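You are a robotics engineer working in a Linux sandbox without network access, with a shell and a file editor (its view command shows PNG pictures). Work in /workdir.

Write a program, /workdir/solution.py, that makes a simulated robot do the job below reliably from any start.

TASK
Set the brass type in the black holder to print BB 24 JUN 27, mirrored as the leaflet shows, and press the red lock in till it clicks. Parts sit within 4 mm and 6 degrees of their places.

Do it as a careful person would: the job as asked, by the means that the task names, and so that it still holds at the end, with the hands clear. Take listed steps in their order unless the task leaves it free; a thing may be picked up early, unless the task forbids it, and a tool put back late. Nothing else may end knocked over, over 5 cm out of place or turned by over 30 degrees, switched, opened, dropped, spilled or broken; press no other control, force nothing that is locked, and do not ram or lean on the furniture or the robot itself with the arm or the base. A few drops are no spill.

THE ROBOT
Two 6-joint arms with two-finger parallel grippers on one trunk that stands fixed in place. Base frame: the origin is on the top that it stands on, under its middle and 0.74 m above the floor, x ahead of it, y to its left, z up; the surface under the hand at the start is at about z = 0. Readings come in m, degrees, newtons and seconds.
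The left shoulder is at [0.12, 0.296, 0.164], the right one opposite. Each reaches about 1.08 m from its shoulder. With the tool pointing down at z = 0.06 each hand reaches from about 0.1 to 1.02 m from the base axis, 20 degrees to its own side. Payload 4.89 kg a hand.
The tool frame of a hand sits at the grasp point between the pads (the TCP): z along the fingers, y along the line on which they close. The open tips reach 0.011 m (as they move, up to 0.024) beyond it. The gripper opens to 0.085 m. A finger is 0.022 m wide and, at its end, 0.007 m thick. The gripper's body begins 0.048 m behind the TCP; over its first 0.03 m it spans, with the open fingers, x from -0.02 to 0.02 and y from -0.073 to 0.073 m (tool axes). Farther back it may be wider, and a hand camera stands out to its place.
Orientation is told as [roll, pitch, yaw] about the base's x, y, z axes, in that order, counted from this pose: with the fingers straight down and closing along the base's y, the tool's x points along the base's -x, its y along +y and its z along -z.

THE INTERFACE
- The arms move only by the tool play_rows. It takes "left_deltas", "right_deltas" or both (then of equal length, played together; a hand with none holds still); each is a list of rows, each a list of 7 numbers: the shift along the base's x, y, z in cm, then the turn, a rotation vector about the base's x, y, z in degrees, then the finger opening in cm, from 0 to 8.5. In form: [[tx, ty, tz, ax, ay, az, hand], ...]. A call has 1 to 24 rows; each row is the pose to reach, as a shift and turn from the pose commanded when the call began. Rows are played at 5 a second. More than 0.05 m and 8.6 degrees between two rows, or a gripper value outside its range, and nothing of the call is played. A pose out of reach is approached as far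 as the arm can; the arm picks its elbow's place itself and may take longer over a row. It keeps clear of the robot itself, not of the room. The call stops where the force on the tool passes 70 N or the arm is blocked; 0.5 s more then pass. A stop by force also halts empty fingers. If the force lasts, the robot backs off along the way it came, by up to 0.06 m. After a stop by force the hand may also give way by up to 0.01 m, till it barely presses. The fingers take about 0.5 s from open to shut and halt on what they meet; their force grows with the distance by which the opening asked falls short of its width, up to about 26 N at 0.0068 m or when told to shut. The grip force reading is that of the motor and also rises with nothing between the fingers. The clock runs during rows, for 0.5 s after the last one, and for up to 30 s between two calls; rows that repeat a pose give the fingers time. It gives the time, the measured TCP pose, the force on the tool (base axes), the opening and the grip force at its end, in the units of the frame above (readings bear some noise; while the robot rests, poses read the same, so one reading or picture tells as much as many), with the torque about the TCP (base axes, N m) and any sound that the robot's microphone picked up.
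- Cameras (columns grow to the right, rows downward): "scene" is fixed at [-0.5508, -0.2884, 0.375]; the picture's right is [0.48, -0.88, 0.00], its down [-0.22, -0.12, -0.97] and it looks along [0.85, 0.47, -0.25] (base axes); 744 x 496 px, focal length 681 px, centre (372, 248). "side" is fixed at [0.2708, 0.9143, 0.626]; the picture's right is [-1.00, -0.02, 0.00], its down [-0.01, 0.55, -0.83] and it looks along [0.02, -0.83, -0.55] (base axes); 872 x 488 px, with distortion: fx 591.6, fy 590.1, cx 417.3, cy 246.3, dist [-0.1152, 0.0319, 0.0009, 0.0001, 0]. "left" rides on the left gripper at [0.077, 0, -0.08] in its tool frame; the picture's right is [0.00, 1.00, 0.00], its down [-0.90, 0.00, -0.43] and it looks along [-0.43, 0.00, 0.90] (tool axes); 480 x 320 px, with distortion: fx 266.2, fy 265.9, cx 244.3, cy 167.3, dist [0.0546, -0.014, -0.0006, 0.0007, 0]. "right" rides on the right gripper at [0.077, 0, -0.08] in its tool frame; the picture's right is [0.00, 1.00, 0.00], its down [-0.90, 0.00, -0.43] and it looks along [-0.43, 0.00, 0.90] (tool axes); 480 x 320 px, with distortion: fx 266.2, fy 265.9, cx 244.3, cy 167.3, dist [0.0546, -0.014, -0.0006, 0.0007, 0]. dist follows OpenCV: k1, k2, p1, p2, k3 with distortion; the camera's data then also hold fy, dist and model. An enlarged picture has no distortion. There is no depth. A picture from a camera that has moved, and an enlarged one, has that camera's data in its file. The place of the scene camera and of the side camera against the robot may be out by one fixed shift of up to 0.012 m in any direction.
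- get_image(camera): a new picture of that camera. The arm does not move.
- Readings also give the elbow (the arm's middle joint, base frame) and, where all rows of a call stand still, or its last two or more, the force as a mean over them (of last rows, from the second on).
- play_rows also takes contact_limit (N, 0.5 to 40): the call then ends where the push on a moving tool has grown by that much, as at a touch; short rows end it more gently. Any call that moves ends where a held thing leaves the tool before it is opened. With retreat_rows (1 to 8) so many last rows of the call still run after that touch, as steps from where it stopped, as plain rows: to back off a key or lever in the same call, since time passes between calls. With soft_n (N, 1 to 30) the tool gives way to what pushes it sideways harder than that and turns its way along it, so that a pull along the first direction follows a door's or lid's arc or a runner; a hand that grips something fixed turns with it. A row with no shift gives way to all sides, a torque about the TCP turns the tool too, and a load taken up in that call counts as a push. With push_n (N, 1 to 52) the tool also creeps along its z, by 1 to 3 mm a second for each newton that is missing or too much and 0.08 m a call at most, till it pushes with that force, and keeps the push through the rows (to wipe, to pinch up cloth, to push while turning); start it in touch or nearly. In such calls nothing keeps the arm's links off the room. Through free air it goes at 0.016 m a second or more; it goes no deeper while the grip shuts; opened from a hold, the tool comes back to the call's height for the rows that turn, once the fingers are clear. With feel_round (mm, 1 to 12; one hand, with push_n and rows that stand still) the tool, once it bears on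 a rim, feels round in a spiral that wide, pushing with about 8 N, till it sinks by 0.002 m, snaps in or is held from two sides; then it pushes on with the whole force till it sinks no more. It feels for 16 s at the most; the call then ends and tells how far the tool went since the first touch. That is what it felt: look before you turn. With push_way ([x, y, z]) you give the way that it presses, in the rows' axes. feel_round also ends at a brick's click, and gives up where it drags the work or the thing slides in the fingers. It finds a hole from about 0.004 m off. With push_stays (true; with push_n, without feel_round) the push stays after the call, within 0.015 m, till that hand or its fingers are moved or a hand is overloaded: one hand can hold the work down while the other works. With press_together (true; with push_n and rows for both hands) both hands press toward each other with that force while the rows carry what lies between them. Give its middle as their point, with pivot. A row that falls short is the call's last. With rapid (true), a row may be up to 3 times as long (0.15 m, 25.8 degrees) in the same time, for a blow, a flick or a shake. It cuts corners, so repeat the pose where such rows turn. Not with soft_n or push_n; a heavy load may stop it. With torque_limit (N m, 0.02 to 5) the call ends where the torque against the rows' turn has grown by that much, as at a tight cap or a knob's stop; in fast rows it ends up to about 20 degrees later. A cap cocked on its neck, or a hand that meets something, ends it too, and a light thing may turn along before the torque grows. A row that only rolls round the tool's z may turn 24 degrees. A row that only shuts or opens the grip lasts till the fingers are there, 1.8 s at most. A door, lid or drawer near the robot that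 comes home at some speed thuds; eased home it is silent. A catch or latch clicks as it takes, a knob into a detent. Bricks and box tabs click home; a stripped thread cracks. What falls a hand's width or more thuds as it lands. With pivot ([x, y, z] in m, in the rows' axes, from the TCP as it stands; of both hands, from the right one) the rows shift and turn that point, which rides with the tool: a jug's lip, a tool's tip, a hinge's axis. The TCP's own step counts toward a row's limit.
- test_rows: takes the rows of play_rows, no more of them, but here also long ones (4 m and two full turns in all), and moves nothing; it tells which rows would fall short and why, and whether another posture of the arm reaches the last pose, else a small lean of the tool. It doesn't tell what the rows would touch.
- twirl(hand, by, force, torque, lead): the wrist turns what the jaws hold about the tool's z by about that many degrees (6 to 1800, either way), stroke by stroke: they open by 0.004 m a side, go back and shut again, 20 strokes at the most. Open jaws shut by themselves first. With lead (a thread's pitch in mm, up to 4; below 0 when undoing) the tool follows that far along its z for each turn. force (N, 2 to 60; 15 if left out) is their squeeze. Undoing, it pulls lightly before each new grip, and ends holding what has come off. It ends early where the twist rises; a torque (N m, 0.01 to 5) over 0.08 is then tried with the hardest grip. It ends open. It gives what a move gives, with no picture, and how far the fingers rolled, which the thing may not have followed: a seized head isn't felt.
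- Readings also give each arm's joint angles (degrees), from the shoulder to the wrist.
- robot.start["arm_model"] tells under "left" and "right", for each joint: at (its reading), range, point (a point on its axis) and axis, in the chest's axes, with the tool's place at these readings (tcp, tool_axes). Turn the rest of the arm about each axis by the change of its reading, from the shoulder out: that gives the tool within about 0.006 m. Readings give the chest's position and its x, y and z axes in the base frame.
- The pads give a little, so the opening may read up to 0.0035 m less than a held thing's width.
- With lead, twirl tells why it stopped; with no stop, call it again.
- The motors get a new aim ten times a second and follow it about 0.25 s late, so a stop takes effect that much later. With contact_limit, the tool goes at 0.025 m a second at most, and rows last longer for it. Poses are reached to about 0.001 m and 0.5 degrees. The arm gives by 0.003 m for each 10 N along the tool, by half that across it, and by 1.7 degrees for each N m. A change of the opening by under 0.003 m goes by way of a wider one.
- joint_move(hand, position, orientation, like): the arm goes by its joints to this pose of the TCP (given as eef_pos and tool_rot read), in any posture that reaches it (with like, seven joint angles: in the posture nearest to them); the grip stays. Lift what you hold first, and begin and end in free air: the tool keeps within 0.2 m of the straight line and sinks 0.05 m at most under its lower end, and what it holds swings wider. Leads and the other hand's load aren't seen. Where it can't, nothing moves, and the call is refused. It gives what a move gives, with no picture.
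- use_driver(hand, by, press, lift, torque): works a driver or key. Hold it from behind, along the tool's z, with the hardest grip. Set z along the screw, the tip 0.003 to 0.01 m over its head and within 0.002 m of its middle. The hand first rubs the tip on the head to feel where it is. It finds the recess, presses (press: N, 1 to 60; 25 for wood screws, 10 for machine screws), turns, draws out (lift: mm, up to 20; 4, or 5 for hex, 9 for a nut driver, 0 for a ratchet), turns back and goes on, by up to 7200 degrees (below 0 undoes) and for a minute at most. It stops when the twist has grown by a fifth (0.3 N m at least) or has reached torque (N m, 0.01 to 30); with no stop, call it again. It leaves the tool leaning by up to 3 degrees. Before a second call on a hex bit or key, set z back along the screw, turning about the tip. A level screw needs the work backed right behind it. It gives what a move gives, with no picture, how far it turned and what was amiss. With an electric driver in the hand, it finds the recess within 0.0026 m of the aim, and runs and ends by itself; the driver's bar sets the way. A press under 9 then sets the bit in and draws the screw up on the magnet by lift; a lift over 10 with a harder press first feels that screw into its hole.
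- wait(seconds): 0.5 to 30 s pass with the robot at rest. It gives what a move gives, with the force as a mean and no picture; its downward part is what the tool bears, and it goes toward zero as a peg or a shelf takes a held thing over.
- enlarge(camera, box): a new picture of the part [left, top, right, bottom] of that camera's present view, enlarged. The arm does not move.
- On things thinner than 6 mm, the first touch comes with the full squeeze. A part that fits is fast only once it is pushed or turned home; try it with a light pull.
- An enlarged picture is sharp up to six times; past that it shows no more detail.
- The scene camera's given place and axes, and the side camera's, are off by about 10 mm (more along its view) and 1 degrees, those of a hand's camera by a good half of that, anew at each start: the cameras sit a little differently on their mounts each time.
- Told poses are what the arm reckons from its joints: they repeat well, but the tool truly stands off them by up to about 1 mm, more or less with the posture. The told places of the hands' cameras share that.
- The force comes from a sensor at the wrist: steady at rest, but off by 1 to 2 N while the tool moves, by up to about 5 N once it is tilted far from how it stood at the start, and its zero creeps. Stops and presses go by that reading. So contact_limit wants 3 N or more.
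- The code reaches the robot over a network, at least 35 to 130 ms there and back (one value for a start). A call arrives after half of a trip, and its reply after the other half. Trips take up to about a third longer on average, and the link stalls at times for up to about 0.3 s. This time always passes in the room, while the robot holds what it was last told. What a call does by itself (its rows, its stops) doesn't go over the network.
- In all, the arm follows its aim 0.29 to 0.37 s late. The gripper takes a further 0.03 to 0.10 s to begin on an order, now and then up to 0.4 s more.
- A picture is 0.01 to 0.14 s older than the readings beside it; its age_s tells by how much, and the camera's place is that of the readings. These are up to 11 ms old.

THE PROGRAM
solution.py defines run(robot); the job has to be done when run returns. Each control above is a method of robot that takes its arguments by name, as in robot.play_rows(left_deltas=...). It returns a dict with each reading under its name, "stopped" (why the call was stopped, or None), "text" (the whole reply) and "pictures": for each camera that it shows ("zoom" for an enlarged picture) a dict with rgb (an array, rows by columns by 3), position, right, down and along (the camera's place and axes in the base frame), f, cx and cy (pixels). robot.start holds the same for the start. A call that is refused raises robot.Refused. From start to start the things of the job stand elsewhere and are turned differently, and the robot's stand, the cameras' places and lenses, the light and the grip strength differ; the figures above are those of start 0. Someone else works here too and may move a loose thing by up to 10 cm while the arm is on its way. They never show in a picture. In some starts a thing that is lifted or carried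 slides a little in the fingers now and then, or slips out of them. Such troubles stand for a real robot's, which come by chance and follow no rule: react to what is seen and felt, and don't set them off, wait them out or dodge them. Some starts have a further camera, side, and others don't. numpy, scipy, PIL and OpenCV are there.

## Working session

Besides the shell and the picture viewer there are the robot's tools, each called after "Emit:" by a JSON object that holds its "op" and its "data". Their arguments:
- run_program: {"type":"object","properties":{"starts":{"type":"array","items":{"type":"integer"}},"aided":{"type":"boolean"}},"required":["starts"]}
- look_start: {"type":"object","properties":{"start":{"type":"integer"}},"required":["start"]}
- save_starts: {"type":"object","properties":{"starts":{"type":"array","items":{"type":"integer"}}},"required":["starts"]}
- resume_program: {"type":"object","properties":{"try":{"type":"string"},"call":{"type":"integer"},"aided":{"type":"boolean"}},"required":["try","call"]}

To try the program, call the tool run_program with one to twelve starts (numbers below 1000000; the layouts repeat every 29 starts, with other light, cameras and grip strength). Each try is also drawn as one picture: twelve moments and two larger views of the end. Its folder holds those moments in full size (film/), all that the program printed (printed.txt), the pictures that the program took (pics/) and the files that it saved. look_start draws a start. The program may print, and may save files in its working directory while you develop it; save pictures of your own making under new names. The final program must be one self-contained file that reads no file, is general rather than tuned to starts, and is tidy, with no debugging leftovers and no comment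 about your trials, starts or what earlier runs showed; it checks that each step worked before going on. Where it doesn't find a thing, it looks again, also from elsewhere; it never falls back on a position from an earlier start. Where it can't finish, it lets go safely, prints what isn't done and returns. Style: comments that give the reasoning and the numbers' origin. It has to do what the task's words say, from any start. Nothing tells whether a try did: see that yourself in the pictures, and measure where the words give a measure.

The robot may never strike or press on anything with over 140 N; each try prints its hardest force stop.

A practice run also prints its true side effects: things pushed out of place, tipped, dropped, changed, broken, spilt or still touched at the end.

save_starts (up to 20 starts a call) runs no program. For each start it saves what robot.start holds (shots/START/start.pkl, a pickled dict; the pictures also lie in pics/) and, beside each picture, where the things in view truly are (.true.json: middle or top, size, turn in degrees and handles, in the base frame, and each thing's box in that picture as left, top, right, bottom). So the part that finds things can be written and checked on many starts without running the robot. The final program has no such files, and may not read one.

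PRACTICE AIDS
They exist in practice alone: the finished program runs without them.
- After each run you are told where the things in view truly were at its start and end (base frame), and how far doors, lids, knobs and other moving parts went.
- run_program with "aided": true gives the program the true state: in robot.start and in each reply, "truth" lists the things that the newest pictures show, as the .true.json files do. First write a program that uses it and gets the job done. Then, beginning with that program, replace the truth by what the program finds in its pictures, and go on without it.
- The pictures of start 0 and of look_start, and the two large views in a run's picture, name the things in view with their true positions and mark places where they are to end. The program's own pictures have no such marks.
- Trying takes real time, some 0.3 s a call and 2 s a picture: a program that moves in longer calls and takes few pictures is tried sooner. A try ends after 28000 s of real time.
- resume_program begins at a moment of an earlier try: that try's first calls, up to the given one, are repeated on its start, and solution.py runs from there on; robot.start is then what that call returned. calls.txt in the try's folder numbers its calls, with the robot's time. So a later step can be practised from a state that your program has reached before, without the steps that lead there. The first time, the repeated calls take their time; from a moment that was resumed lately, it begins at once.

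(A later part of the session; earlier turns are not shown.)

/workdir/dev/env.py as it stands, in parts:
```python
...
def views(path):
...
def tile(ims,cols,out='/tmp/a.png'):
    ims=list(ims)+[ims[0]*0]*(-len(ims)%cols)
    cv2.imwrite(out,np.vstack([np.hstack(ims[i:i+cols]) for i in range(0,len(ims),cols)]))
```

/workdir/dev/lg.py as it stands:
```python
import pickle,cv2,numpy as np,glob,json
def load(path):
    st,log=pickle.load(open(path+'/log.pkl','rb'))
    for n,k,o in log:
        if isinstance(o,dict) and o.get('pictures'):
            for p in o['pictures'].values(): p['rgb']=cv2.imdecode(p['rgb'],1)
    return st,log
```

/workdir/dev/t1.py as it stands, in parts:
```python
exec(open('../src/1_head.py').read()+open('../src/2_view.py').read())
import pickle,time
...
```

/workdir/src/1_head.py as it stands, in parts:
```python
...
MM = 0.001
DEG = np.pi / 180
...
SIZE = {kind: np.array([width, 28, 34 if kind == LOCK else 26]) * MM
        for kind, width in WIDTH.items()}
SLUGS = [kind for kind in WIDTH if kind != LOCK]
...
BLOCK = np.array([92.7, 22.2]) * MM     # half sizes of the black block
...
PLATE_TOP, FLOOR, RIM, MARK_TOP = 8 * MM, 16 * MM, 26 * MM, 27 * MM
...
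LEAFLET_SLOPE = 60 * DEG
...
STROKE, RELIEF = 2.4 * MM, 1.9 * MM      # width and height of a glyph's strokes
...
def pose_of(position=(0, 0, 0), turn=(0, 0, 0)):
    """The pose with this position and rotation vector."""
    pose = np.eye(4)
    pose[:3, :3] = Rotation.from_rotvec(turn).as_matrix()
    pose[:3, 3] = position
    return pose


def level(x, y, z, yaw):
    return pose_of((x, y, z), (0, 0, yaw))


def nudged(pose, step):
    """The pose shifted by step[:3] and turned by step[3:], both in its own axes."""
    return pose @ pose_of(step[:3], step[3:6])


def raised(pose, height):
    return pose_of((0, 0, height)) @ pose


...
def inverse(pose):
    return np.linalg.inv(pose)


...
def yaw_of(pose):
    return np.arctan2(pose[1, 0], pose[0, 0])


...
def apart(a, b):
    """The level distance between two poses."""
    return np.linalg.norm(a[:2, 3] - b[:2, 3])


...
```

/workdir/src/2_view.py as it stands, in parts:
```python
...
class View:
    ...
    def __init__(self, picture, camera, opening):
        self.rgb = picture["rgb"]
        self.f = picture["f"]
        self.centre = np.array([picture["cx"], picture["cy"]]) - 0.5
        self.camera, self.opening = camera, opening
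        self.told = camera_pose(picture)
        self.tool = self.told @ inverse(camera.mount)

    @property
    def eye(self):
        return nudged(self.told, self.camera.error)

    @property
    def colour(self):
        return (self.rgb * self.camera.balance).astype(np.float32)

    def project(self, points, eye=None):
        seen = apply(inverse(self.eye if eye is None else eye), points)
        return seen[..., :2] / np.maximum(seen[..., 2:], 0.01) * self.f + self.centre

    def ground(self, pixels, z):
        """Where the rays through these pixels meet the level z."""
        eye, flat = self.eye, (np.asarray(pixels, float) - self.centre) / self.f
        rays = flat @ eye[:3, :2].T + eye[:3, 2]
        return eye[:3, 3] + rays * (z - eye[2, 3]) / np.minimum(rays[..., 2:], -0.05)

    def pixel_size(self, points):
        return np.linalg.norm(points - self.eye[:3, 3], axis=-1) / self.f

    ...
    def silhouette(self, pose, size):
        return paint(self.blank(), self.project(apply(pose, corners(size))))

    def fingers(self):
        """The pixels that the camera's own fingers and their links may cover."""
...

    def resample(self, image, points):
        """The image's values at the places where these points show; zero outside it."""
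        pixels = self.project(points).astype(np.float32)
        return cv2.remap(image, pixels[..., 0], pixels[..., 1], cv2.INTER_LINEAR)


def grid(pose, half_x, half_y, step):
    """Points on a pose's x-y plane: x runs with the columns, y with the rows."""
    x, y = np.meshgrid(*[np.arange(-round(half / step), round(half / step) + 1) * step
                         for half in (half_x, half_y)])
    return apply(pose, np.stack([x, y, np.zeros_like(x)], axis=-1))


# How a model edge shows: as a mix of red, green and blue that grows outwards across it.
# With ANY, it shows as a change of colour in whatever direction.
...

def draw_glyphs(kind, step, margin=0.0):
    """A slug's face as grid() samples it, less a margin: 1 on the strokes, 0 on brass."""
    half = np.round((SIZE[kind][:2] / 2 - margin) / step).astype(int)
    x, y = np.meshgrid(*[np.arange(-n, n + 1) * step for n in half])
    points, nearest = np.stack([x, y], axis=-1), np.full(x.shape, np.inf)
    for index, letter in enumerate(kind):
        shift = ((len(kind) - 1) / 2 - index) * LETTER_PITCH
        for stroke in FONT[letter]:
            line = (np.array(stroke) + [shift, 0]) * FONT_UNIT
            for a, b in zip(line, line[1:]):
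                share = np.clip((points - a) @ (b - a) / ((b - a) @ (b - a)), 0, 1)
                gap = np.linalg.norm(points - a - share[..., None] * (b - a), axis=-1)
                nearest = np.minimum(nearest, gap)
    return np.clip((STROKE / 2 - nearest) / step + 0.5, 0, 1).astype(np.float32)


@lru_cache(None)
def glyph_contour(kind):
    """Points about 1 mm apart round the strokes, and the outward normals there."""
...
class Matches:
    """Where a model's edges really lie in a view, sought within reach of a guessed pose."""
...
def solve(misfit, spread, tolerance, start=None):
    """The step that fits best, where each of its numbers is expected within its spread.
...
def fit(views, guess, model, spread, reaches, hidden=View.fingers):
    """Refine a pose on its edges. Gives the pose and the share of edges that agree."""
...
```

Emit:
{"op": "run_program", "data": {"starts": [1,6,13,17,24,28], "aided": true}}

```text
start 1: the program ran to its end; ended at 29 s after 42 calls; force stops 0; side effects: none; picture: runs/013_start1/film.png
truly, at the start (base frame, m): figure seven type slug middle [0.371, -0.13, 0.013], turned -165.0 degrees; figure two type slug middle [0.14, 0.105, 0.013], turned 155.0 degrees; june type slug middle [0.109, -0.048, 0.013], turned 132.0 degrees; figure four type slug middle [0.083, 0.117, 0.013], turned -155.0 degrees; figure two type slug middle [0.365, 0.002, 0.013], turned 76.0 degrees; best before type slug middle [0.358, -0.073, 0.013], turned -122.0 degrees; type lock middle [0.074, -0.115, 0.017], turned 1.0 degrees; leaflet middle [0.511, 0.065, 0.133], turned -93.0 degrees; january type slug middle [0.31, -0.365, 0.018], turned -87.0 degrees; figure three type slug middle [0.31, 0.22, 0.018], turned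 -92.0 degrees; word tray middle [0.275, -0.32, 0.006], turned -90.0 degrees
truly, at the end (base frame, m): figure seven type slug middle [0.371, -0.13, 0.013], turned -165.0 degrees; figure two type slug middle [0.14, 0.105, 0.013], turned 155.0 degrees; june type slug middle [0.109, -0.048, 0.013], turned 132.0 degrees; figure four type slug middle [0.083, 0.117, 0.013], turned -155.0 degrees; figure two type slug middle [0.365, 0.002, 0.013], turned 76.0 degrees; best before type slug middle [0.358, -0.073, 0.013], turned -122.0 degrees; type lock middle [0.074, -0.115, 0.017], turned 1.0 degrees; figure three type slug middle [0.31, 0.22, 0.018], turned -92.0 degrees; leaflet middle [0.511, 0.065, 0.133], turned -93.0 degrees; figure tray middle [0.275, 0.22, 0.006], turned -90.0 degrees; figure five type slug middle [0.24, 0.285, 0.018], turned -88.0 degrees; january type slug middle [0.31, -0.365, 0.018], turned -87.0 degrees; word tray middle [0.275, -0.32, 0.006], turned -90.0 degrees
calls 42 cpu 0.4 time 28.9

start 6: the program ran to its end; ended at 27 s after 41 calls; force stops 0; side effects: none; picture: runs/013_start6/film.png
truly, at the start (base frame, m): figure seven type slug middle [0.539, 0.083, 0.013], turned -114.0 degrees; figure two type slug middle [0.369, 0.097, 0.018], turned -86.0 degrees; june type slug middle [0.083, -0.142, 0.013], turned -26.0 degrees; figure four type slug middle [0.209, -0.136, 0.013], turned -154.0 degrees; figure two type slug middle [0.191, 0.085, 0.013], turned 142.0 degrees; best before type slug middle [0.186, 0.032, 0.013], turned -177.0 degrees; type lock middle [0.258, -0.128, 0.017], turned -110.0 degrees; leaflet middle [0.594, -0.221, 0.133], turned -82.0 degrees; figure three type slug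 middle [0.36, 0.17, 0.018], turned -92.0 degrees; january type slug middle [0.36, -0.415, 0.018], turned -87.0 degrees; figure tray middle [0.325, 0.17, 0.006], turned -90.0 degrees; word tray middle [0.325, -0.37, 0.006], turned -90.0 degrees; figure five type slug middle [0.29, 0.235, 0.018], turned -88.0 degrees; july type slug middle [0.29, -0.325, 0.018], turned -88.0 degrees
truly, at the end (base frame, m): figure seven type slug middle [0.539, 0.083, 0.013], turned -114.0 degrees; figure two type slug middle [0.369, 0.097, 0.018], turned -86.0 degrees; june type slug middle [0.083, -0.142, 0.013], turned -26.0 degrees; figure four type slug middle [0.209, -0.136, 0.013], turned -154.0 degrees; figure two type slug middle [0.191, 0.085, 0.013], turned 142.0 degrees; best before type slug middle [0.186, 0.032, 0.013], turned -177.0 degrees; type lock middle [0.258, -0.128, 0.017], turned -110.0 degrees; figure three type slug middle [0.36, 0.17, 0.018], turned -92.0 degrees; figure five type slug middle [0.29, 0.235, 0.018], turned -88.0 degrees; figure tray middle [0.325, 0.17, 0.006], turned -90.0 degrees; january type slug middle [0.36, -0.415, 0.018], turned -87.0 degrees; word tray middle [0.325, -0.37, 0.006], turned -90.0 degrees; july type slug middle [0.29, -0.325, 0.018], turned -88.0 degrees
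calls 41 cpu 0.4 time 26.5

start 13: the program ran to its end; ended at 27 s after 42 calls; force stops 0; side effects: none; picture: runs/013_start13/film.png
truly, at the start (base frame, m): figure seven type slug middle [0.131, 0.119, 0.013], turned -14.0 degrees; figure two type slug middle [0.434, 0.071, 0.013], turned -160.0 degrees; june type slug middle [0.44, -0.049, 0.013], turned -81.0 degrees; figure four type slug middle [0.131, 0.034, 0.013], turned -152.0 degrees; figure two type slug middle [0.383, -0.067, 0.013], turned 8.0 degrees; best before type slug middle [0.198, -0.068, 0.013], turned -141.0 degrees; type lock middle [0.435, 0.001, 0.017], turned 88.0 degrees; leaflet middle [0.584, -0.075, 0.133], turned -93.0 degrees; figure three type slug middle [0.36, 0.27, 0.018], turned -92.0 degrees; figure tray middle [0.325, 0.27, 0.006], turned -90.0 degrees; figure five type slug middle [0.29, 0.335, 0.018], turned -88.0 degrees; january type slug middle [0.36, -0.315, 0.018], turned -87.0 degrees; word tray middle [0.325, -0.27, 0.006], turned -90.0 degrees; july type slug middle [0.29, -0.225, 0.018], turned -88.0 degrees
truly, at the end (base frame, m): figure seven type slug middle [0.131, 0.119, 0.013], turned -14.0 degrees; figure two type slug middle [0.434, 0.071, 0.013], turned -160.0 degrees; june type slug middle [0.44, -0.049, 0.013], turned -81.0 degrees; figure four type slug middle [0.131, 0.034, 0.013], turned -152.0 degrees; figure two type slug middle [0.383, -0.067, 0.013], turned 8.0 degrees; best before type slug middle [0.198, -0.068, 0.013], turned -141.0 degrees; type lock middle [0.435, 0.001, 0.017], turned 88.0 degrees; figure three type slug middle [0.36, 0.27, 0.018], turned -92.0 degrees; figure tray middle [0.325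, 0.27, 0.006], turned -90.0 degrees; figure five type slug middle [0.29, 0.335, 0.018], turned -88.0 degrees; january type slug middle [0.36, -0.315, 0.018], turned -87.0 degrees; leaflet middle [0.584, -0.075, 0.133], turned -93.0 degrees
calls 42 cpu 0.4 time 27.0

start 17: the program ran to its end; ended at 25 s after 40 calls; force stops 0; side effects: none; picture: runs/013_start17/film.png
truly, at the start (base frame, m): figure seven type slug middle [0.147, 0.062, 0.013], turned -173.0 degrees; figure two type slug middle [0.468, 0.154, 0.013], turned 22.0 degrees; june type slug middle [0.09, -0.23, 0.013], turned 96.0 degrees; figure four type slug middle [0.556, 0.354, 0.013], turned 172.0 degrees; figure two type slug middle [0.226, 0.114, 0.013], turned 164.0 degrees; best before type slug middle [0.389, -0.055, 0.018], turned -104.0 degrees; type lock middle [0.416, 0.2, 0.017], turned -165.0 degrees; leaflet middle [0.607, 0.103, 0.133], turned -93.0 degrees; january type slug middle [0.401, -0.189, 0.018], turned -91.0 degrees; word tray middle [0.369, -0.142, 0.006], turned -94.0 degrees; july type slug middle [0.337, -0.095, 0.018], turned -92.0 degrees; figure three type slug middle [0.36, 0.37, 0.018], turned -92.0 degrees
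truly, at the end (base frame, m): figure seven type slug middle [0.147, 0.062, 0.013], turned -173.0 degrees; figure two type slug middle [0.468, 0.154, 0.013], turned 22.0 degrees; june type slug middle [0.09, -0.23, 0.013], turned 96.0 degrees; figure four type slug middle [0.556, 0.354, 0.013], turned 172.0 degrees; figure two type slug middle [0.226, 0.114, 0.013], turned 164.0 degrees; best before type slug middle [0.389, -0.055, 0.018], turned -104.0 degrees; type lock middle [0.416, 0.2, 0.017], turned -165.0 degrees; leaflet middle [0.607, 0.103, 0.133], turned -93.0 degrees; figure three type slug middle [0.36, 0.37, 0.018], turned -92.0 degrees; figure tray middle [0.325, 0.37, 0.006], turned -90.0 degrees; july type slug middle [0.337, -0.095, 0.018], turned -92.0 degrees; figure five type slug middle [0.29, 0.435, 0.018], turned -88.0 degrees; word tray middle [0.369, -0.142, 0.006], turned -94.0 degrees
calls 40 cpu 0.3 time 24.9

start 24: the program ran to its end; ended at 28 s after 41 calls; force stops 0; side effects: none; picture: runs/013_start24/film.png
truly, at the start (base frame, m): figure seven type slug middle [0.173, 0.145, 0.013], turned -30.0 degrees; figure two type slug middle [0.198, 0.297, 0.018], turned 148.0 degrees; june type slug middle [0.396, -0.243, 0.018], turned 111.0 degrees; figure four type slug middle [0.35, 0.324, 0.018], turned 52.0 degrees; figure two type slug middle [0.441, 0.22, 0.013], turned 106.0 degrees; best before type slug middle [0.154, -0.296, 0.013], turned 1.0 degrees; type lock middle [0.229, 0.076, 0.017], turned -91.0 degrees; leaflet middle [0.617, 0.078, 0.133], turned -82.0 degrees; figure three type slug middle [0.311, 0.303, 0.018], turned -115.0 degrees; figure tray middle [0.279, 0.317, 0.006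], turned -113.0 degrees; january type slug middle [0.386, -0.322, 0.018], turned -77.0 degrees; figure five type slug middle [0.272, 0.391, 0.018], turned -111.0 degrees; word tray middle [0.344, -0.284, 0.006], turned -80.0 degrees; july type slug middle [0.302, -0.246, 0.018], turned -78.0 degrees
truly, at the end (base frame, m): figure seven type slug middle [0.173, 0.145, 0.013], turned -30.0 degrees; figure two type slug middle [0.198, 0.297, 0.018], turned 148.0 degrees; june type slug middle [0.396, -0.243, 0.018], turned 111.0 degrees; figure four type slug middle [0.35, 0.324, 0.018], turned 52.0 degrees; figure two type slug middle [0.441, 0.22, 0.013], turned 106.0 degrees; best before type slug middle [0.154, -0.296, 0.013], turned 1.0 degrees; type lock middle [0.229, 0.076, 0.017], turned -91.0 degrees; figure three type slug middle [0.311, 0.303, 0.018], turned -115.0 degrees; figure tray middle [0.279, 0.317, 0.006], turned -113.0 degrees; leaflet middle [0.617, 0.078, 0.133], turned -82.0 degrees; figure five type slug middle [0.272, 0.391, 0.018], turned -111.0 degrees; january type slug middle [0.386, -0.322, 0.018], turned -77.0 degrees
calls 41 cpu 0.4 time 27.9

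start 28: the program ran to its end; ended at 28 s after 46 calls; force stops 0; side effects: none; picture: runs/013_start28/film.png
truly, at the start (base frame, m): figure seven type slug middle [0.04, -0.21, 0.013], turned -66.0 degrees; figure two type slug middle [0.11, 0.072, 0.013], turned -23.0 degrees; june type slug middle [0.328, -0.077, 0.013], turned 118.0 degrees; figure four type slug middle [0.28, 0.116, 0.018], turned -138.0 degrees; figure two type slug middle [0.288, 0.017, 0.013], turned 136.0 degrees; best before type slug middle [0.297, -0.158, 0.013], turned -93.0 degrees; type lock middle [0.348, -0.233, 0.017], turned 62.0 degrees; leaflet middle [0.506, 0.036, 0.133], turned -100.0 degrees; january type slug middle [0.26, -0.365, 0.018], turned -87.0 degrees; word tray middle [0.225, -0.32, 0.006], turned -90.0 degrees; july type slug middle [0.19, -0.275, 0.018], turned -88.0 degrees
truly, at the end (base frame, m): figure seven type slug middle [0.04, -0.21, 0.013], turned -66.0 degrees; figure two type slug middle [0.11, 0.072, 0.013], turned -23.0 degrees; june type slug middle [0.328, -0.077, 0.013], turned 118.0 degrees; figure four type slug middle [0.28, 0.116, 0.018], turned -138.0 degrees; figure two type slug middle [0.288, 0.017, 0.013], turned 136.0 degrees; best before type slug middle [0.297, -0.158, 0.013], turned -93.0 degrees; type lock middle [0.348, -0.233, 0.017], turned 62.0 degrees; figure three type slug middle [0.284, 0.182, 0.018], turned -93.0 degrees; leaflet middle [0.506, 0.036, 0.133], turned -100.0 degrees; figure tray middle [0.249, 0.183, 0.006], turned -91.0 degrees; figure five type slug middle [0.216, 0.248, 0.018], turned -89.0 degrees; january type slug middle [0.26, -0.365, 0.018], turned -87.0 degrees
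calls 46 cpu 0.4 time 27.5
```

```bash
cd /workdir && python3 - <<'E'
exec(open('dev/env.py').read())
ims=[]
for s in(1,6,13,17,24,28):
    V=views(f'runs/013_start{s}');W=[v for v in V if v.wide]
    ims+=[W[i].rgb[:,:,::-1] for i in(1,3,6,7)]
tile(ims,4,'/tmp/b.png')
V=views('runs/013_start13');v=[v for v in V if v.wide][1];T=v.truth;T=T['things'] if isinstance(T,dict) else T
t=[t for t in T if t['name']=='leaflet'][0]
L=level(*t['centre'][:2],0,t['yaw']*DEG)@pose_of((0,-.1015,0))
S=L@pose_of(turn=(60*DEG,0,0))@pose_of((0,.15,0))
ims=[]
for v in [v for v in V if v.wide][1::4]:
    im=v.resample(v.rgb,grid(S,.24,.18,.0006))[::-1,:,::-1].copy()
    for u in range(-200,201,40):cv2.putText(im,str(u),(int(400+u/.6)-10,595),0,.4,(0,0,255));cv2.line(im,(int(400+u/.6),560),(int(400+u/.6),580),(0,0,255))
    for w in range(0,301,20):cv2.putText(im,str(w),(0,int(550-w/.6)+4),0,.4,(0,0,255));cv2.line(im,(30,int(550-w/.6)),(50,int(550-w/.6)),(0,0,255))
    ims.append(im)
tile(ims,2)
E
```

```text
(no output)
```

View /tmp/b.png

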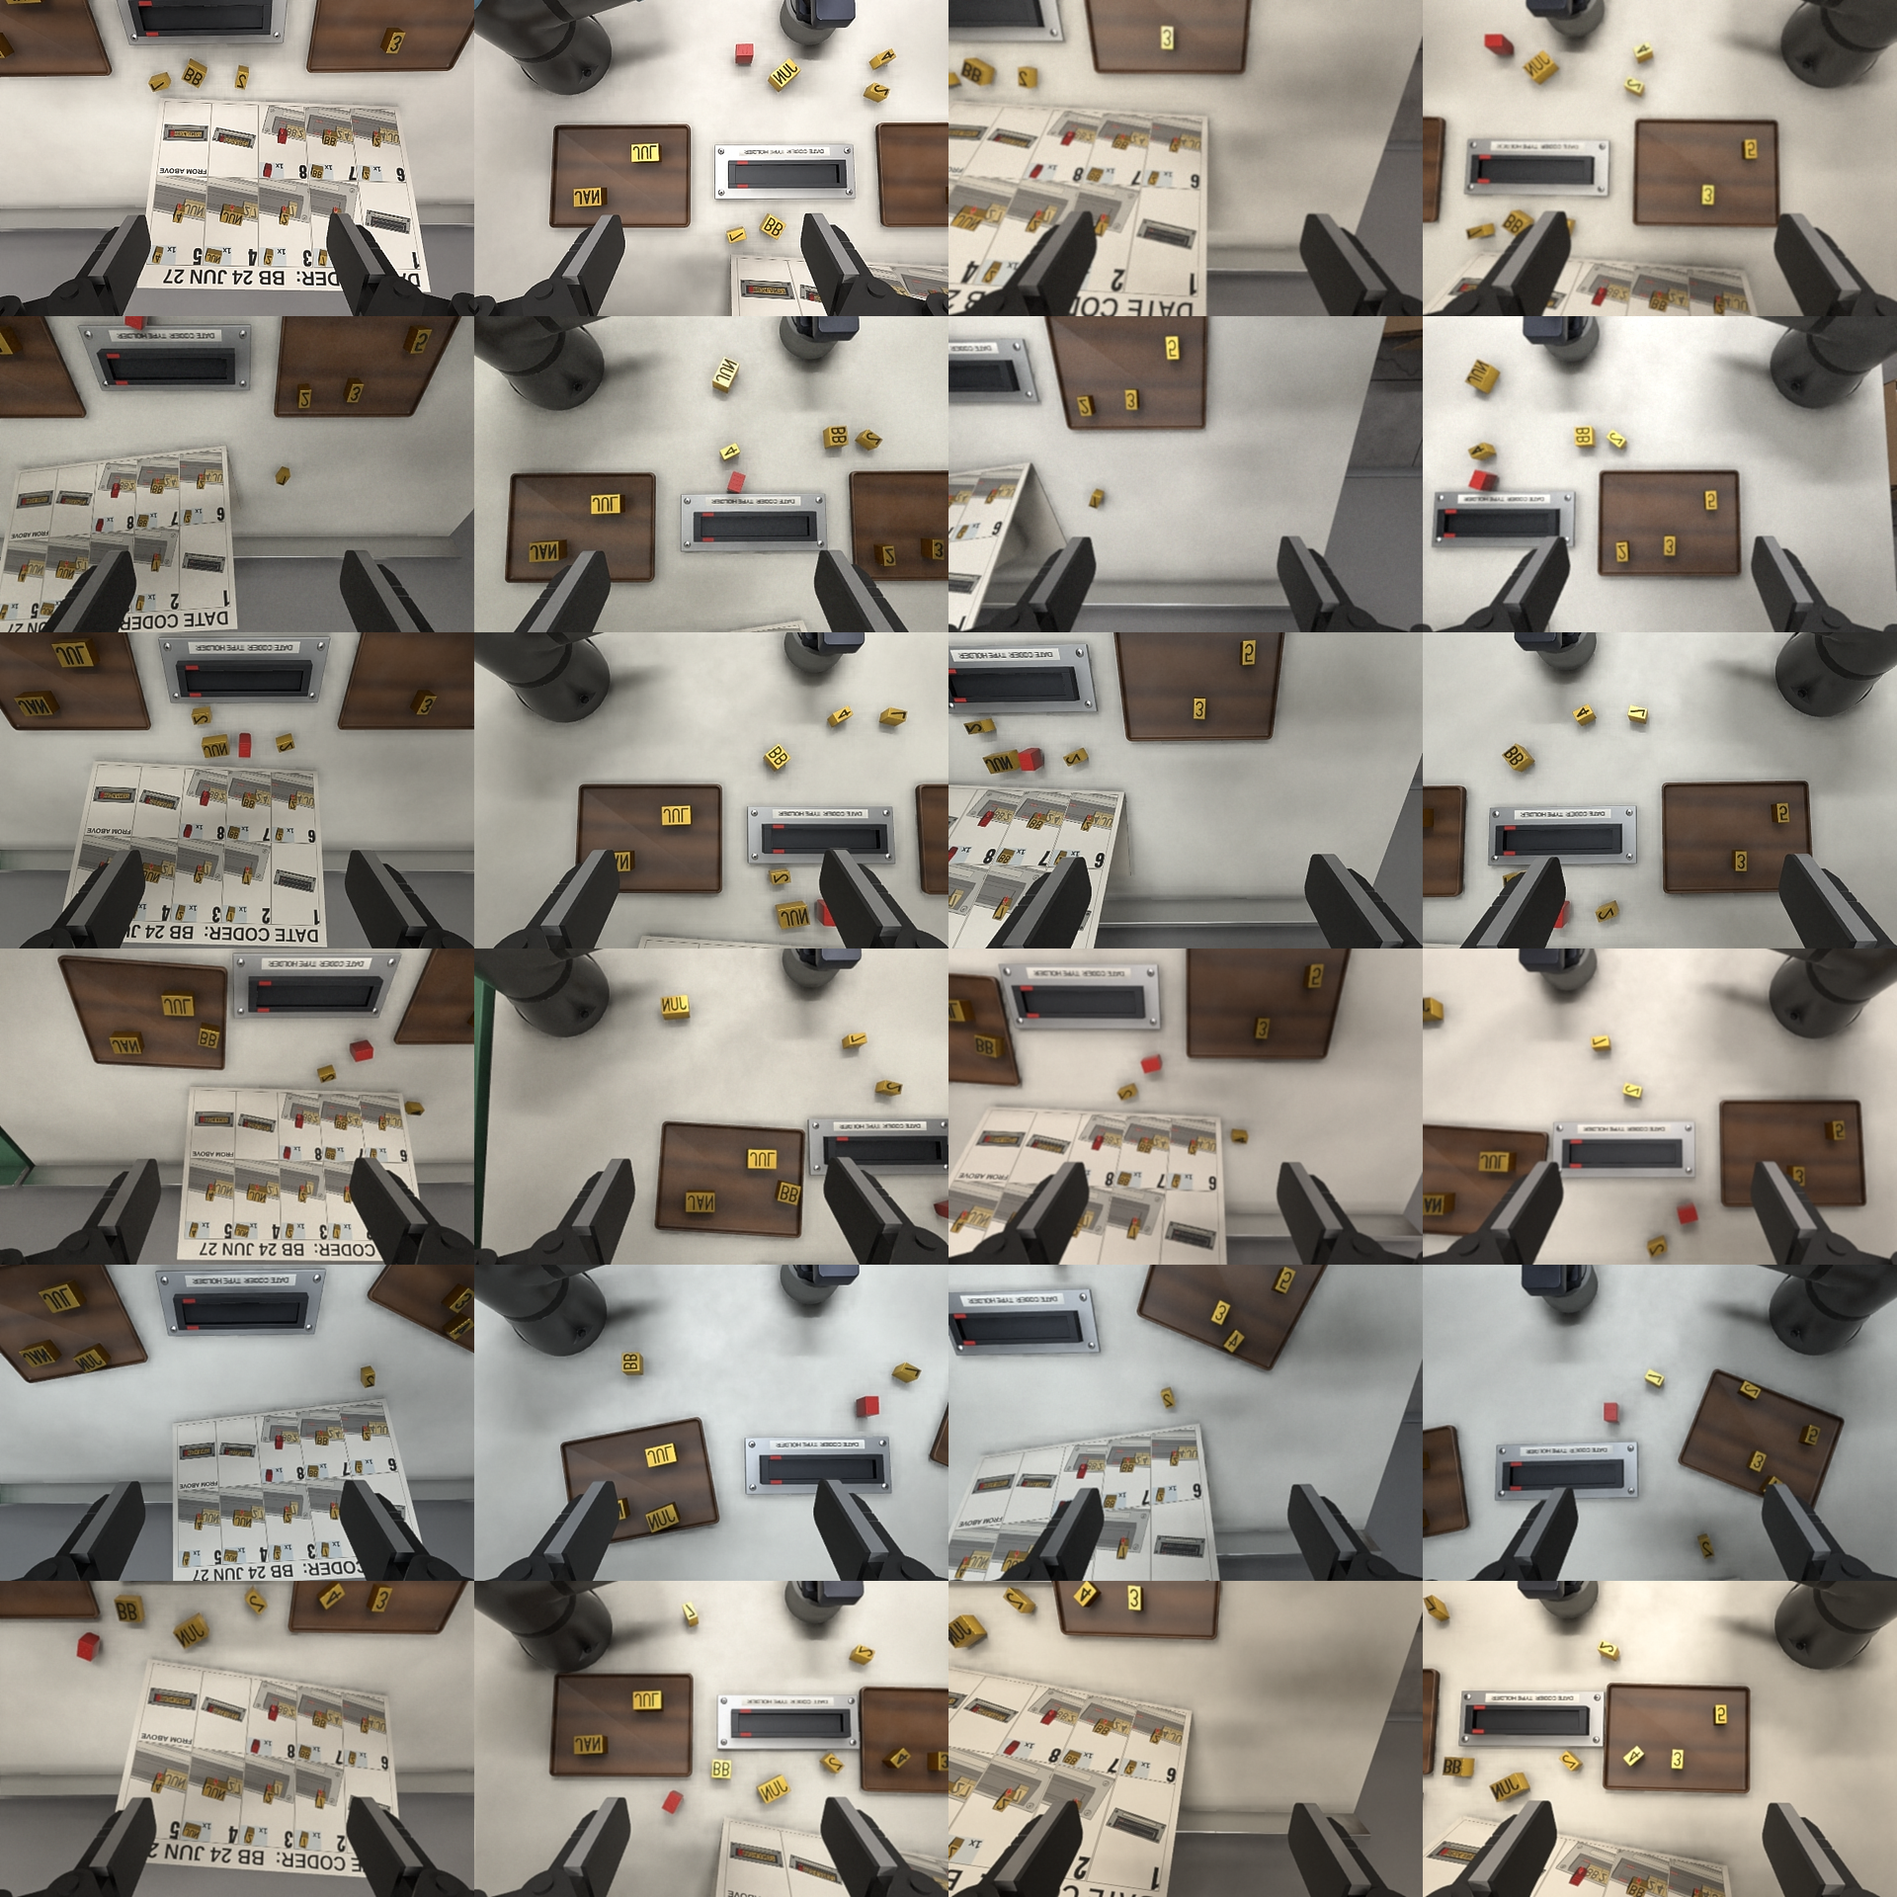

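View /tmp/a.png

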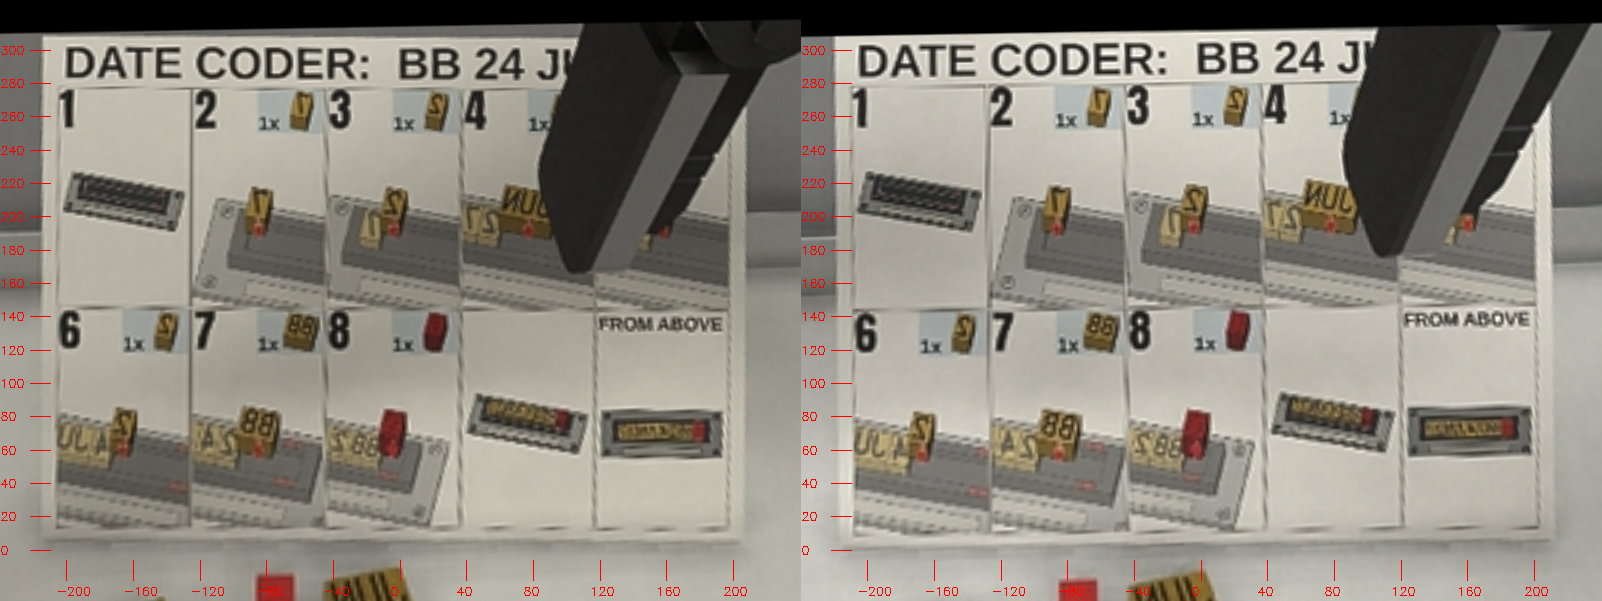

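```bash
cd /workdir && python3 - <<'E'
s=open('src/2_view.py').read()
a=s.index('    def resample(self, image, points):');b=s.index('# How a model edge shows')
s=s[:a]+'''    def flatten(self, image, pose, half, step):
        """The image as it lies on a pose's x-y plane: x runs with the columns, y with the rows."""
        cols, rows = np.round(np.asarray(half) / step).astype(int)
        to_plane = [[step, 0, -cols * step], [0, step, -rows * step], [0, 0, 0], [0, 0, 1]]
        lens = [[self.f, 0, self.centre[0]], [0, self.f, self.centre[1]], [0, 0, 1]]
        warp = lens @ (inverse(self.eye) @ pose)[:3] @ to_plane
        return cv2.warpPerspective(image, warp, (2 * cols + 1, 2 * rows + 1),
                                   flags=cv2.INTER_LINEAR | cv2.WARP_INVERSE_MAP)


'''+s[b:]
s=s.replace('''    """A slug's face as grid() samples it, less a margin: 1 on the strokes, 0 on brass."""
    half = np.round((SIZE[kind][:2] / 2 - margin) / step).astype(int)
    x, y = np.meshgrid(*[np.arange(-n, n + 1) * step for n in half])
    points, nearest = np.stack([x, y], axis=-1), np.full(x.shape, np.inf)
''','''    """A slug's face, less a margin: 1 on the strokes, 0 on brass."""
    points = grid(SIZE[kind][:2] / 2 - margin, step)
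    nearest = np.full(points.shape[:2], np.inf)
''').replace('def draw_glyphs','@lru_cache(None)\ndef draw_glyphs')
s=s.replace('''# How a model edge shows''','''def grid(half, step):
    """The x and y of each pixel of a flattened image."""
    counts = np.round(np.asarray(half) / step).astype(int)
    return np.stack(np.meshgrid(*[np.arange(-n, n + 1) * step for n in counts]), axis=-1)


# How a model edge shows''')
s=s.replace('''    def pixel_size(self''','''    @property
    def light(self):
        """Brightness without blue, in which brass stands out best from its black strokes."""
        return self.colour[..., :2].mean(axis=2)

    def pixel_size(self''')
open('src/2_view.py','w').write(s)
E
cat > src/3_find.py <<'E'


# ---------------------------------------------------------------------------------------
# Finding the things
# ---------------------------------------------------------------------------------------

def sketch(half, step, patches):
    """A template of rectangles, each given as middle x, y, width, height in mm and value."""
    points = grid(half, step) / MM
    template = np.zeros(points.shape[:2], np.float32)
    for x, y, width, height, value in patches:
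        template[np.all(np.abs(points - [x, y]) <= [width / 2, height / 2], axis=2)] = value
    return cv2.GaussianBlur(template, (0, 0), 0.8)


def best_match(view, image, frames, reach, step, templates, allowed):
    """Slide each template over each frame's plane, with its middle on allowed pixels.

    Gives the best normalised correlation, that template's name and its pose.
    """
    best = (0.0, None, None)
    margin = np.max([template.shape[::-1] for template in templates.values()], axis=0) // 2
    for frame in frames:
        patch = view.flatten(image, frame, reach + margin * step, step)
        gate = view.flatten(allowed, frame, reach + margin * step, step)
        for name, template in templates.items():
            rows, cols = np.array(template.shape) // 2
            scores = cv2.matchTemplate(patch, template, cv2.TM_CCOEFF_NORMED)
            _, score, _, at = cv2.minMaxLoc(scores * gate[rows:-rows, cols:-cols])
            if score > best[0]:
                shift = (at - np.array(scores.shape[::-1]) // 2) * step
                best = (score, name, frame @ pose_of((*shift, 0)))
    return best


def find_holder(view, near=None):
    """The empty holder's pose as this view shows it, or None."""
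    step, height = 2 * MM, (RIM + PLATE_TOP) / 2
    template = sketch((0.110, 0.038), step, [(0, 0, *2 * BLOCK / MM, -1)])
    if near is None:
        middle, reach = view.ground(view.camera.size * [0.5, 0.35], height), 0.3
        frames = [level(*middle, yaw) for yaw in np.arange(0, 180, 5) * DEG]
    else:
        frames, reach = [raised(near, height)], 0.03
    light = np.log(view.light + 20)   # so that a brown tray is not taken for black
    score, _, found = best_match(view, light, frames, reach, step, {"block": template},
                                 1 - view.fingers())
    if score < 0.6:
        return None
    # The block alone is the same both ways round; the marks and the label tell them apart.
    fits = [fit([view], raised(found, -height) @ level(0, 0, 0, turn), holder_edges,
                [0.01, 0.01, 0.01, 0.02, 0.02, 0.05], [5 * MM, 3 * MM, 2 * MM, MM])
            for turn in ((0, np.pi) if near is None else (0,))]
    pose, agreement = max(fits, key=lambda result: result[1])
    return pose if agreement > 0.5 else None


def calibrate(views, sightings):
    """Find the camera's error on its mount, and the holder, from several views of it.

    Gives the holder's pose and the share of its edges that agree in all the views.
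    """
    camera, first = views[0].camera, level(*sightings[0][:2, 3], 0, yaw_of(sightings[0]))
    # Twice the told errors of a mount; the holder lies flat on the table.
    spread = [0.012] * 3 + [1.2 * DEG] * 3 + [0.02, 0.02, 0.3 * MM, 0.002, 0.002, 0.05]
    poses, step = sightings, None
    for reach in (MM, 1.5 * MM, MM):
        matches = [Matches(view, pose, holder_edges, reach, view.fingers())
                   for view, pose in zip(views, poses)]

        def misfit(s):
            return np.concatenate([m.misfit(nudged(first, s[6:]), nudged(m.view.told, s[:6]))
                                   for m in matches])

        for tolerance in (3 * MM, 0.3 * MM):
            step = solve(misfit, spread, tolerance, step)
        camera.error = step[:6]
        poses = [nudged(first, step[6:])] * len(views)
    holder = level(*poses[0][:2, 3], 0, yaw_of(poses[0]))
    return holder, np.mean([np.mean(np.abs(m.misfit(poses[0])) < 0.8 * MM) for m in matches])


def leaflet_print(step):
    """How dark the leaflet's numbers and drawings are, in mm from the sheet's middle."""
    patches = [(-35, 140, 330, 20, 0.4),                                      # the title
               (-160, 58, 68, 24, 1), (80, -74, 68, 24, 1), (160, -80, 72, 28, 1)]   # holders
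    for number in range(8):
        x, y = number % 5 * 80 - 160, 133 * (number < 5) - 150
        patches.append((x - 32, y + 132, 13, 22, 1))                          # the step's number
        if number:
            patches += [(x, y + 48, 78, 40, 0.6), (x, y + 72, 16, 26, 1.2),   # its drawing
                        (x + 25, y + 132, 15, 22, 1.2)]                       # its part
    return sketch((0.21, 0.15), step, patches)


def find_leaflet(views):
    """The leaflet's pose: the plane on which the views look most like its print. Or None."""
    step = 4 * MM

    def detail(image, size):
        return cv2.GaussianBlur(image, (0, 0), size / 6) - cv2.GaussianBlur(image, (0, 0), size)

    template = detail(leaflet_print(step), 4)
    # Brass, red and black are all dark in blue.
    images = [np.clip(detail(-np.log(view.colour[..., 2] + 20), 9), -0.5, 0.5)
              * (1 - cv2.dilate(view.fingers(), np.ones((15, 15)))) for view in views]

    def sheet(x, y, yaw, half_width):
        plane = level(x, y, 0, yaw) @ pose_of(turn=(LEAFLET_SLOPE, 0, 0)) @ pose_of((0, 0.15, 0))
        return sum(view.flatten(image, plane, (half_width, 0.15), step)
                   for view, image in zip(views, images))

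    def likeness(place, half_width=0.21, method=cv2.TM_CCOEFF_NORMED):
        return cv2.matchTemplate(sheet(*place, half_width), template, method)[0]

    # It faces the robot, to within 40 degrees; the sideways shift comes out of the matching.
    places = list(product(np.arange(0.3, 0.7, 0.008), [0], np.arange(-130, -49, 4) * DEG))
    scores = np.array([likeness(place, 0.65, cv2.TM_CCORR) for place in places])
    index, column = np.unravel_index(scores.argmax(), scores.shape)
    x, y, yaw = places[index]
    shift = (column - scores.shape[1] // 2) * step
    rough = np.array([x + shift * np.cos(yaw), y + shift * np.sin(yaw), yaw])
    simplex = np.vstack([rough, rough + np.diag([0.004, 0.004, 0.03])])
    best = minimize(lambda place: -likeness(place)[0], rough, method="Nelder-Mead",
                    options={"initial_simplex": simplex, "xatol": 0.0005})
    print("leaflet score", round(-best.fun, 2))  # DEV
    return level(*best.x[:2], 0, best.x[2]) if -best.fun > 0.45 else None


def tints(view):
    """Masks of the brass and of the red pixels. The brown trays lie between the two in hue."""
    red, green, blue = cv2.GaussianBlur(view.colour, (0, 0), 0.8).transpose(2, 0, 1)
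    brass = (green - blue > 0.16 * green + 6) & (green - blue > 1.3 * (red - green)) & (red > 0.9 * green)
    lock = (red - green > 0.4 * red + 4) & (green - blue < 0.12 * red)
    return brass.astype(np.uint8), lock.astype(np.uint8)


def blobs(view, mask, least):
    """The mask's patches of at least this area in square mm, largest first, holes filled."""
    mask = ndimage.binary_fill_holes(cv2.morphologyEx(mask, cv2.MORPH_CLOSE, np.ones((3, 3))))
    count, labels, stats, middles = cv2.connectedComponentsWithStats(mask.astype(np.uint8))
    found = []
    for label in np.argsort(-stats[1:, cv2.CC_STAT_AREA]) + 1:
        middle = view.ground(middles[label], 0.02)
        if stats[label, cv2.CC_STAT_AREA] * (view.pixel_size(middle) / MM) ** 2 >= least:
            found.append((middle, (labels == label).astype(np.uint8)))
    return found


def read_slug(view, frames, reach, allowed, kinds=SLUGS):
    """The glyph that fits best on these planes: its correlation, its kind, the slug's pose."""
    step = 0.6 * MM
    templates = {kind: -cv2.GaussianBlur(draw_glyphs(kind, step, MM), (0, 0), 1.0) for kind in kinds}
    light = cv2.GaussianBlur(view.light, (0, 0), 0.4 * step / view.pixel_size(frames[0][:3, 3]))
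    score, kind, face = best_match(view, light, frames, reach, step, templates, allowed)
    if kind is None:
        return 0.0, None, None
    return score, kind, face @ pose_of((0, 0, RELIEF / 2 - SIZE[kind][2] / 2))


def fit_outline(view, mask, size, turns, hidden):
    """The resting pose of a box that covers the mask best, and their overlap (0 to 1)."""
    middle, best = np.array(ndimage.center_of_mass(mask))[::-1], (0.0, None)
    for turn, yaw in product(turns, np.arange(0, 180, 6) * DEG):
        height = np.abs(turn[2, :3]) @ size
        pose = level(*view.ground(middle, height / 2 + 2 * MM), yaw) @ turn
        cover = view.silhouette(pose, size) & (1 - hidden)
        overlap = np.count_nonzero(cover & mask) / np.count_nonzero(cover | mask)
        best = max(best, (overlap, pose), key=lambda result: result[0])
    return best
E
cat > dev/d1.py <<'E'
exec(open('/workdir/dev/env.py').read())
for r in sorted(glob.glob('/workdir/runs/013_*'))+['/workdir/runs/010_start4']:
    V=views(r);W=[v for v in V if v.wide]
    for h in('right','left'):
        w=[v for v in W if v.hand==h];t0=time.time()
        H=[find_holder(v) for v in w[:4]];t1=time.time()
        L=find_leaflet(w[:2]);T=w[1].truth;T=T['things'] if isinstance(T,dict) else T
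        t=[t for t in T if t['name']=='leaflet'][0];D=inverse(level(*t['centre'][:2],0,t['yaw']*DEG)@pose_of((0,-.1015,0)))@(L if L is not None else np.eye(4))
        print(r[-8:],h,[None if p is None else (*(p[:3,3]*1000).round().astype(int).tolist(),round(yaw_of(p)/DEG)) for p in H],'leaf',(D[:2,3]*1000).round(),round(yaw_of(D)/DEG,1),round(t1-t0,1),round(time.time()-t1,1))
E
python3 dev/d1.py | paste - -
```

```text
leaflet score 0.62	3_start1 right [(282, -49, -10, -89), None, None, (273, -49, -7, -89)] leaf [-1.  3.] 0.1 0.5 1.3
leaflet score 0.66	3_start1 left [(268, -41, 0, -90), None, None, (268, -44, 0, -90)] leaf [-9. -5.] -0.5 0.6 1.3
leaflet score 0.68	_start13 right [(322, 4, 3, -90), (322, 4, 2, -90), None, (324, 5, 5, -90)] leaf [-6.  1.] -0.3 0.5 1.4
leaflet score 0.65	_start13 left [(317, 2, 10, -89), (315, 1, 7, -89), (320, 33, 11, -89), (324, 4, 10, -89)] leaf [-6.  2.] 0.6 0.6 1.4
leaflet score 0.61	_start17 right [(322, 104, -6, -90), (323, 103, -6, -90), None, (317, 92, -5, -90)] leaf [-2. -7.] 0.4 0.6 1.4
leaflet score 0.64	_start17 left [(327, 95, -6, -90), (328, 96, -6, -90), (324, 94, -7, -90), (323, 94, -5, -90)] leaf [ 6. -0.] 0.1 0.6 1.4
leaflet score 0.68	_start24 right [(323, 1, 0, -89), (323, 0, -1, -89), None, (321, 2, 2, -90)] leaf [-3. -1.] 0.4 0.5 1.4
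leaflet score 0.68	_start24 left [(333, 0, -5, -89), (334, -2, -3, -89), (337, 30, -1, -89), (333, 2, -10, -89)] leaf [-2.  6.] 1.4 0.6 1.4
leaflet score 0.66	_start28 right [(227, -45, -3, -90), None, None, (225, -44, 0, -90)] leaf [-7.  1.] -0.1 0.6 1.4
leaflet score 0.65	_start28 left [(221, -46, 6, -90), None, None, (221, -59, 2, 89)] leaf [-4.  0.] -0.6 0.6 1.4
leaflet score 0.57	Traceback (most recent call last):
  File "/workdir/dev/d1.py", line 8, in <module>
    t=[t for t in T if t['name']=='leaflet'][0];D=inverse(level(*t['centre'][:2],0,t['yaw']*DEG)@pose_of((0,-.1015,0)))@(L if L is not None else np.eye(4))
      ~~~~~~~~~~~~~~~~~~~~~~~~~~~~~~~~~~~~~~^^^
IndexError: list index out of range
```

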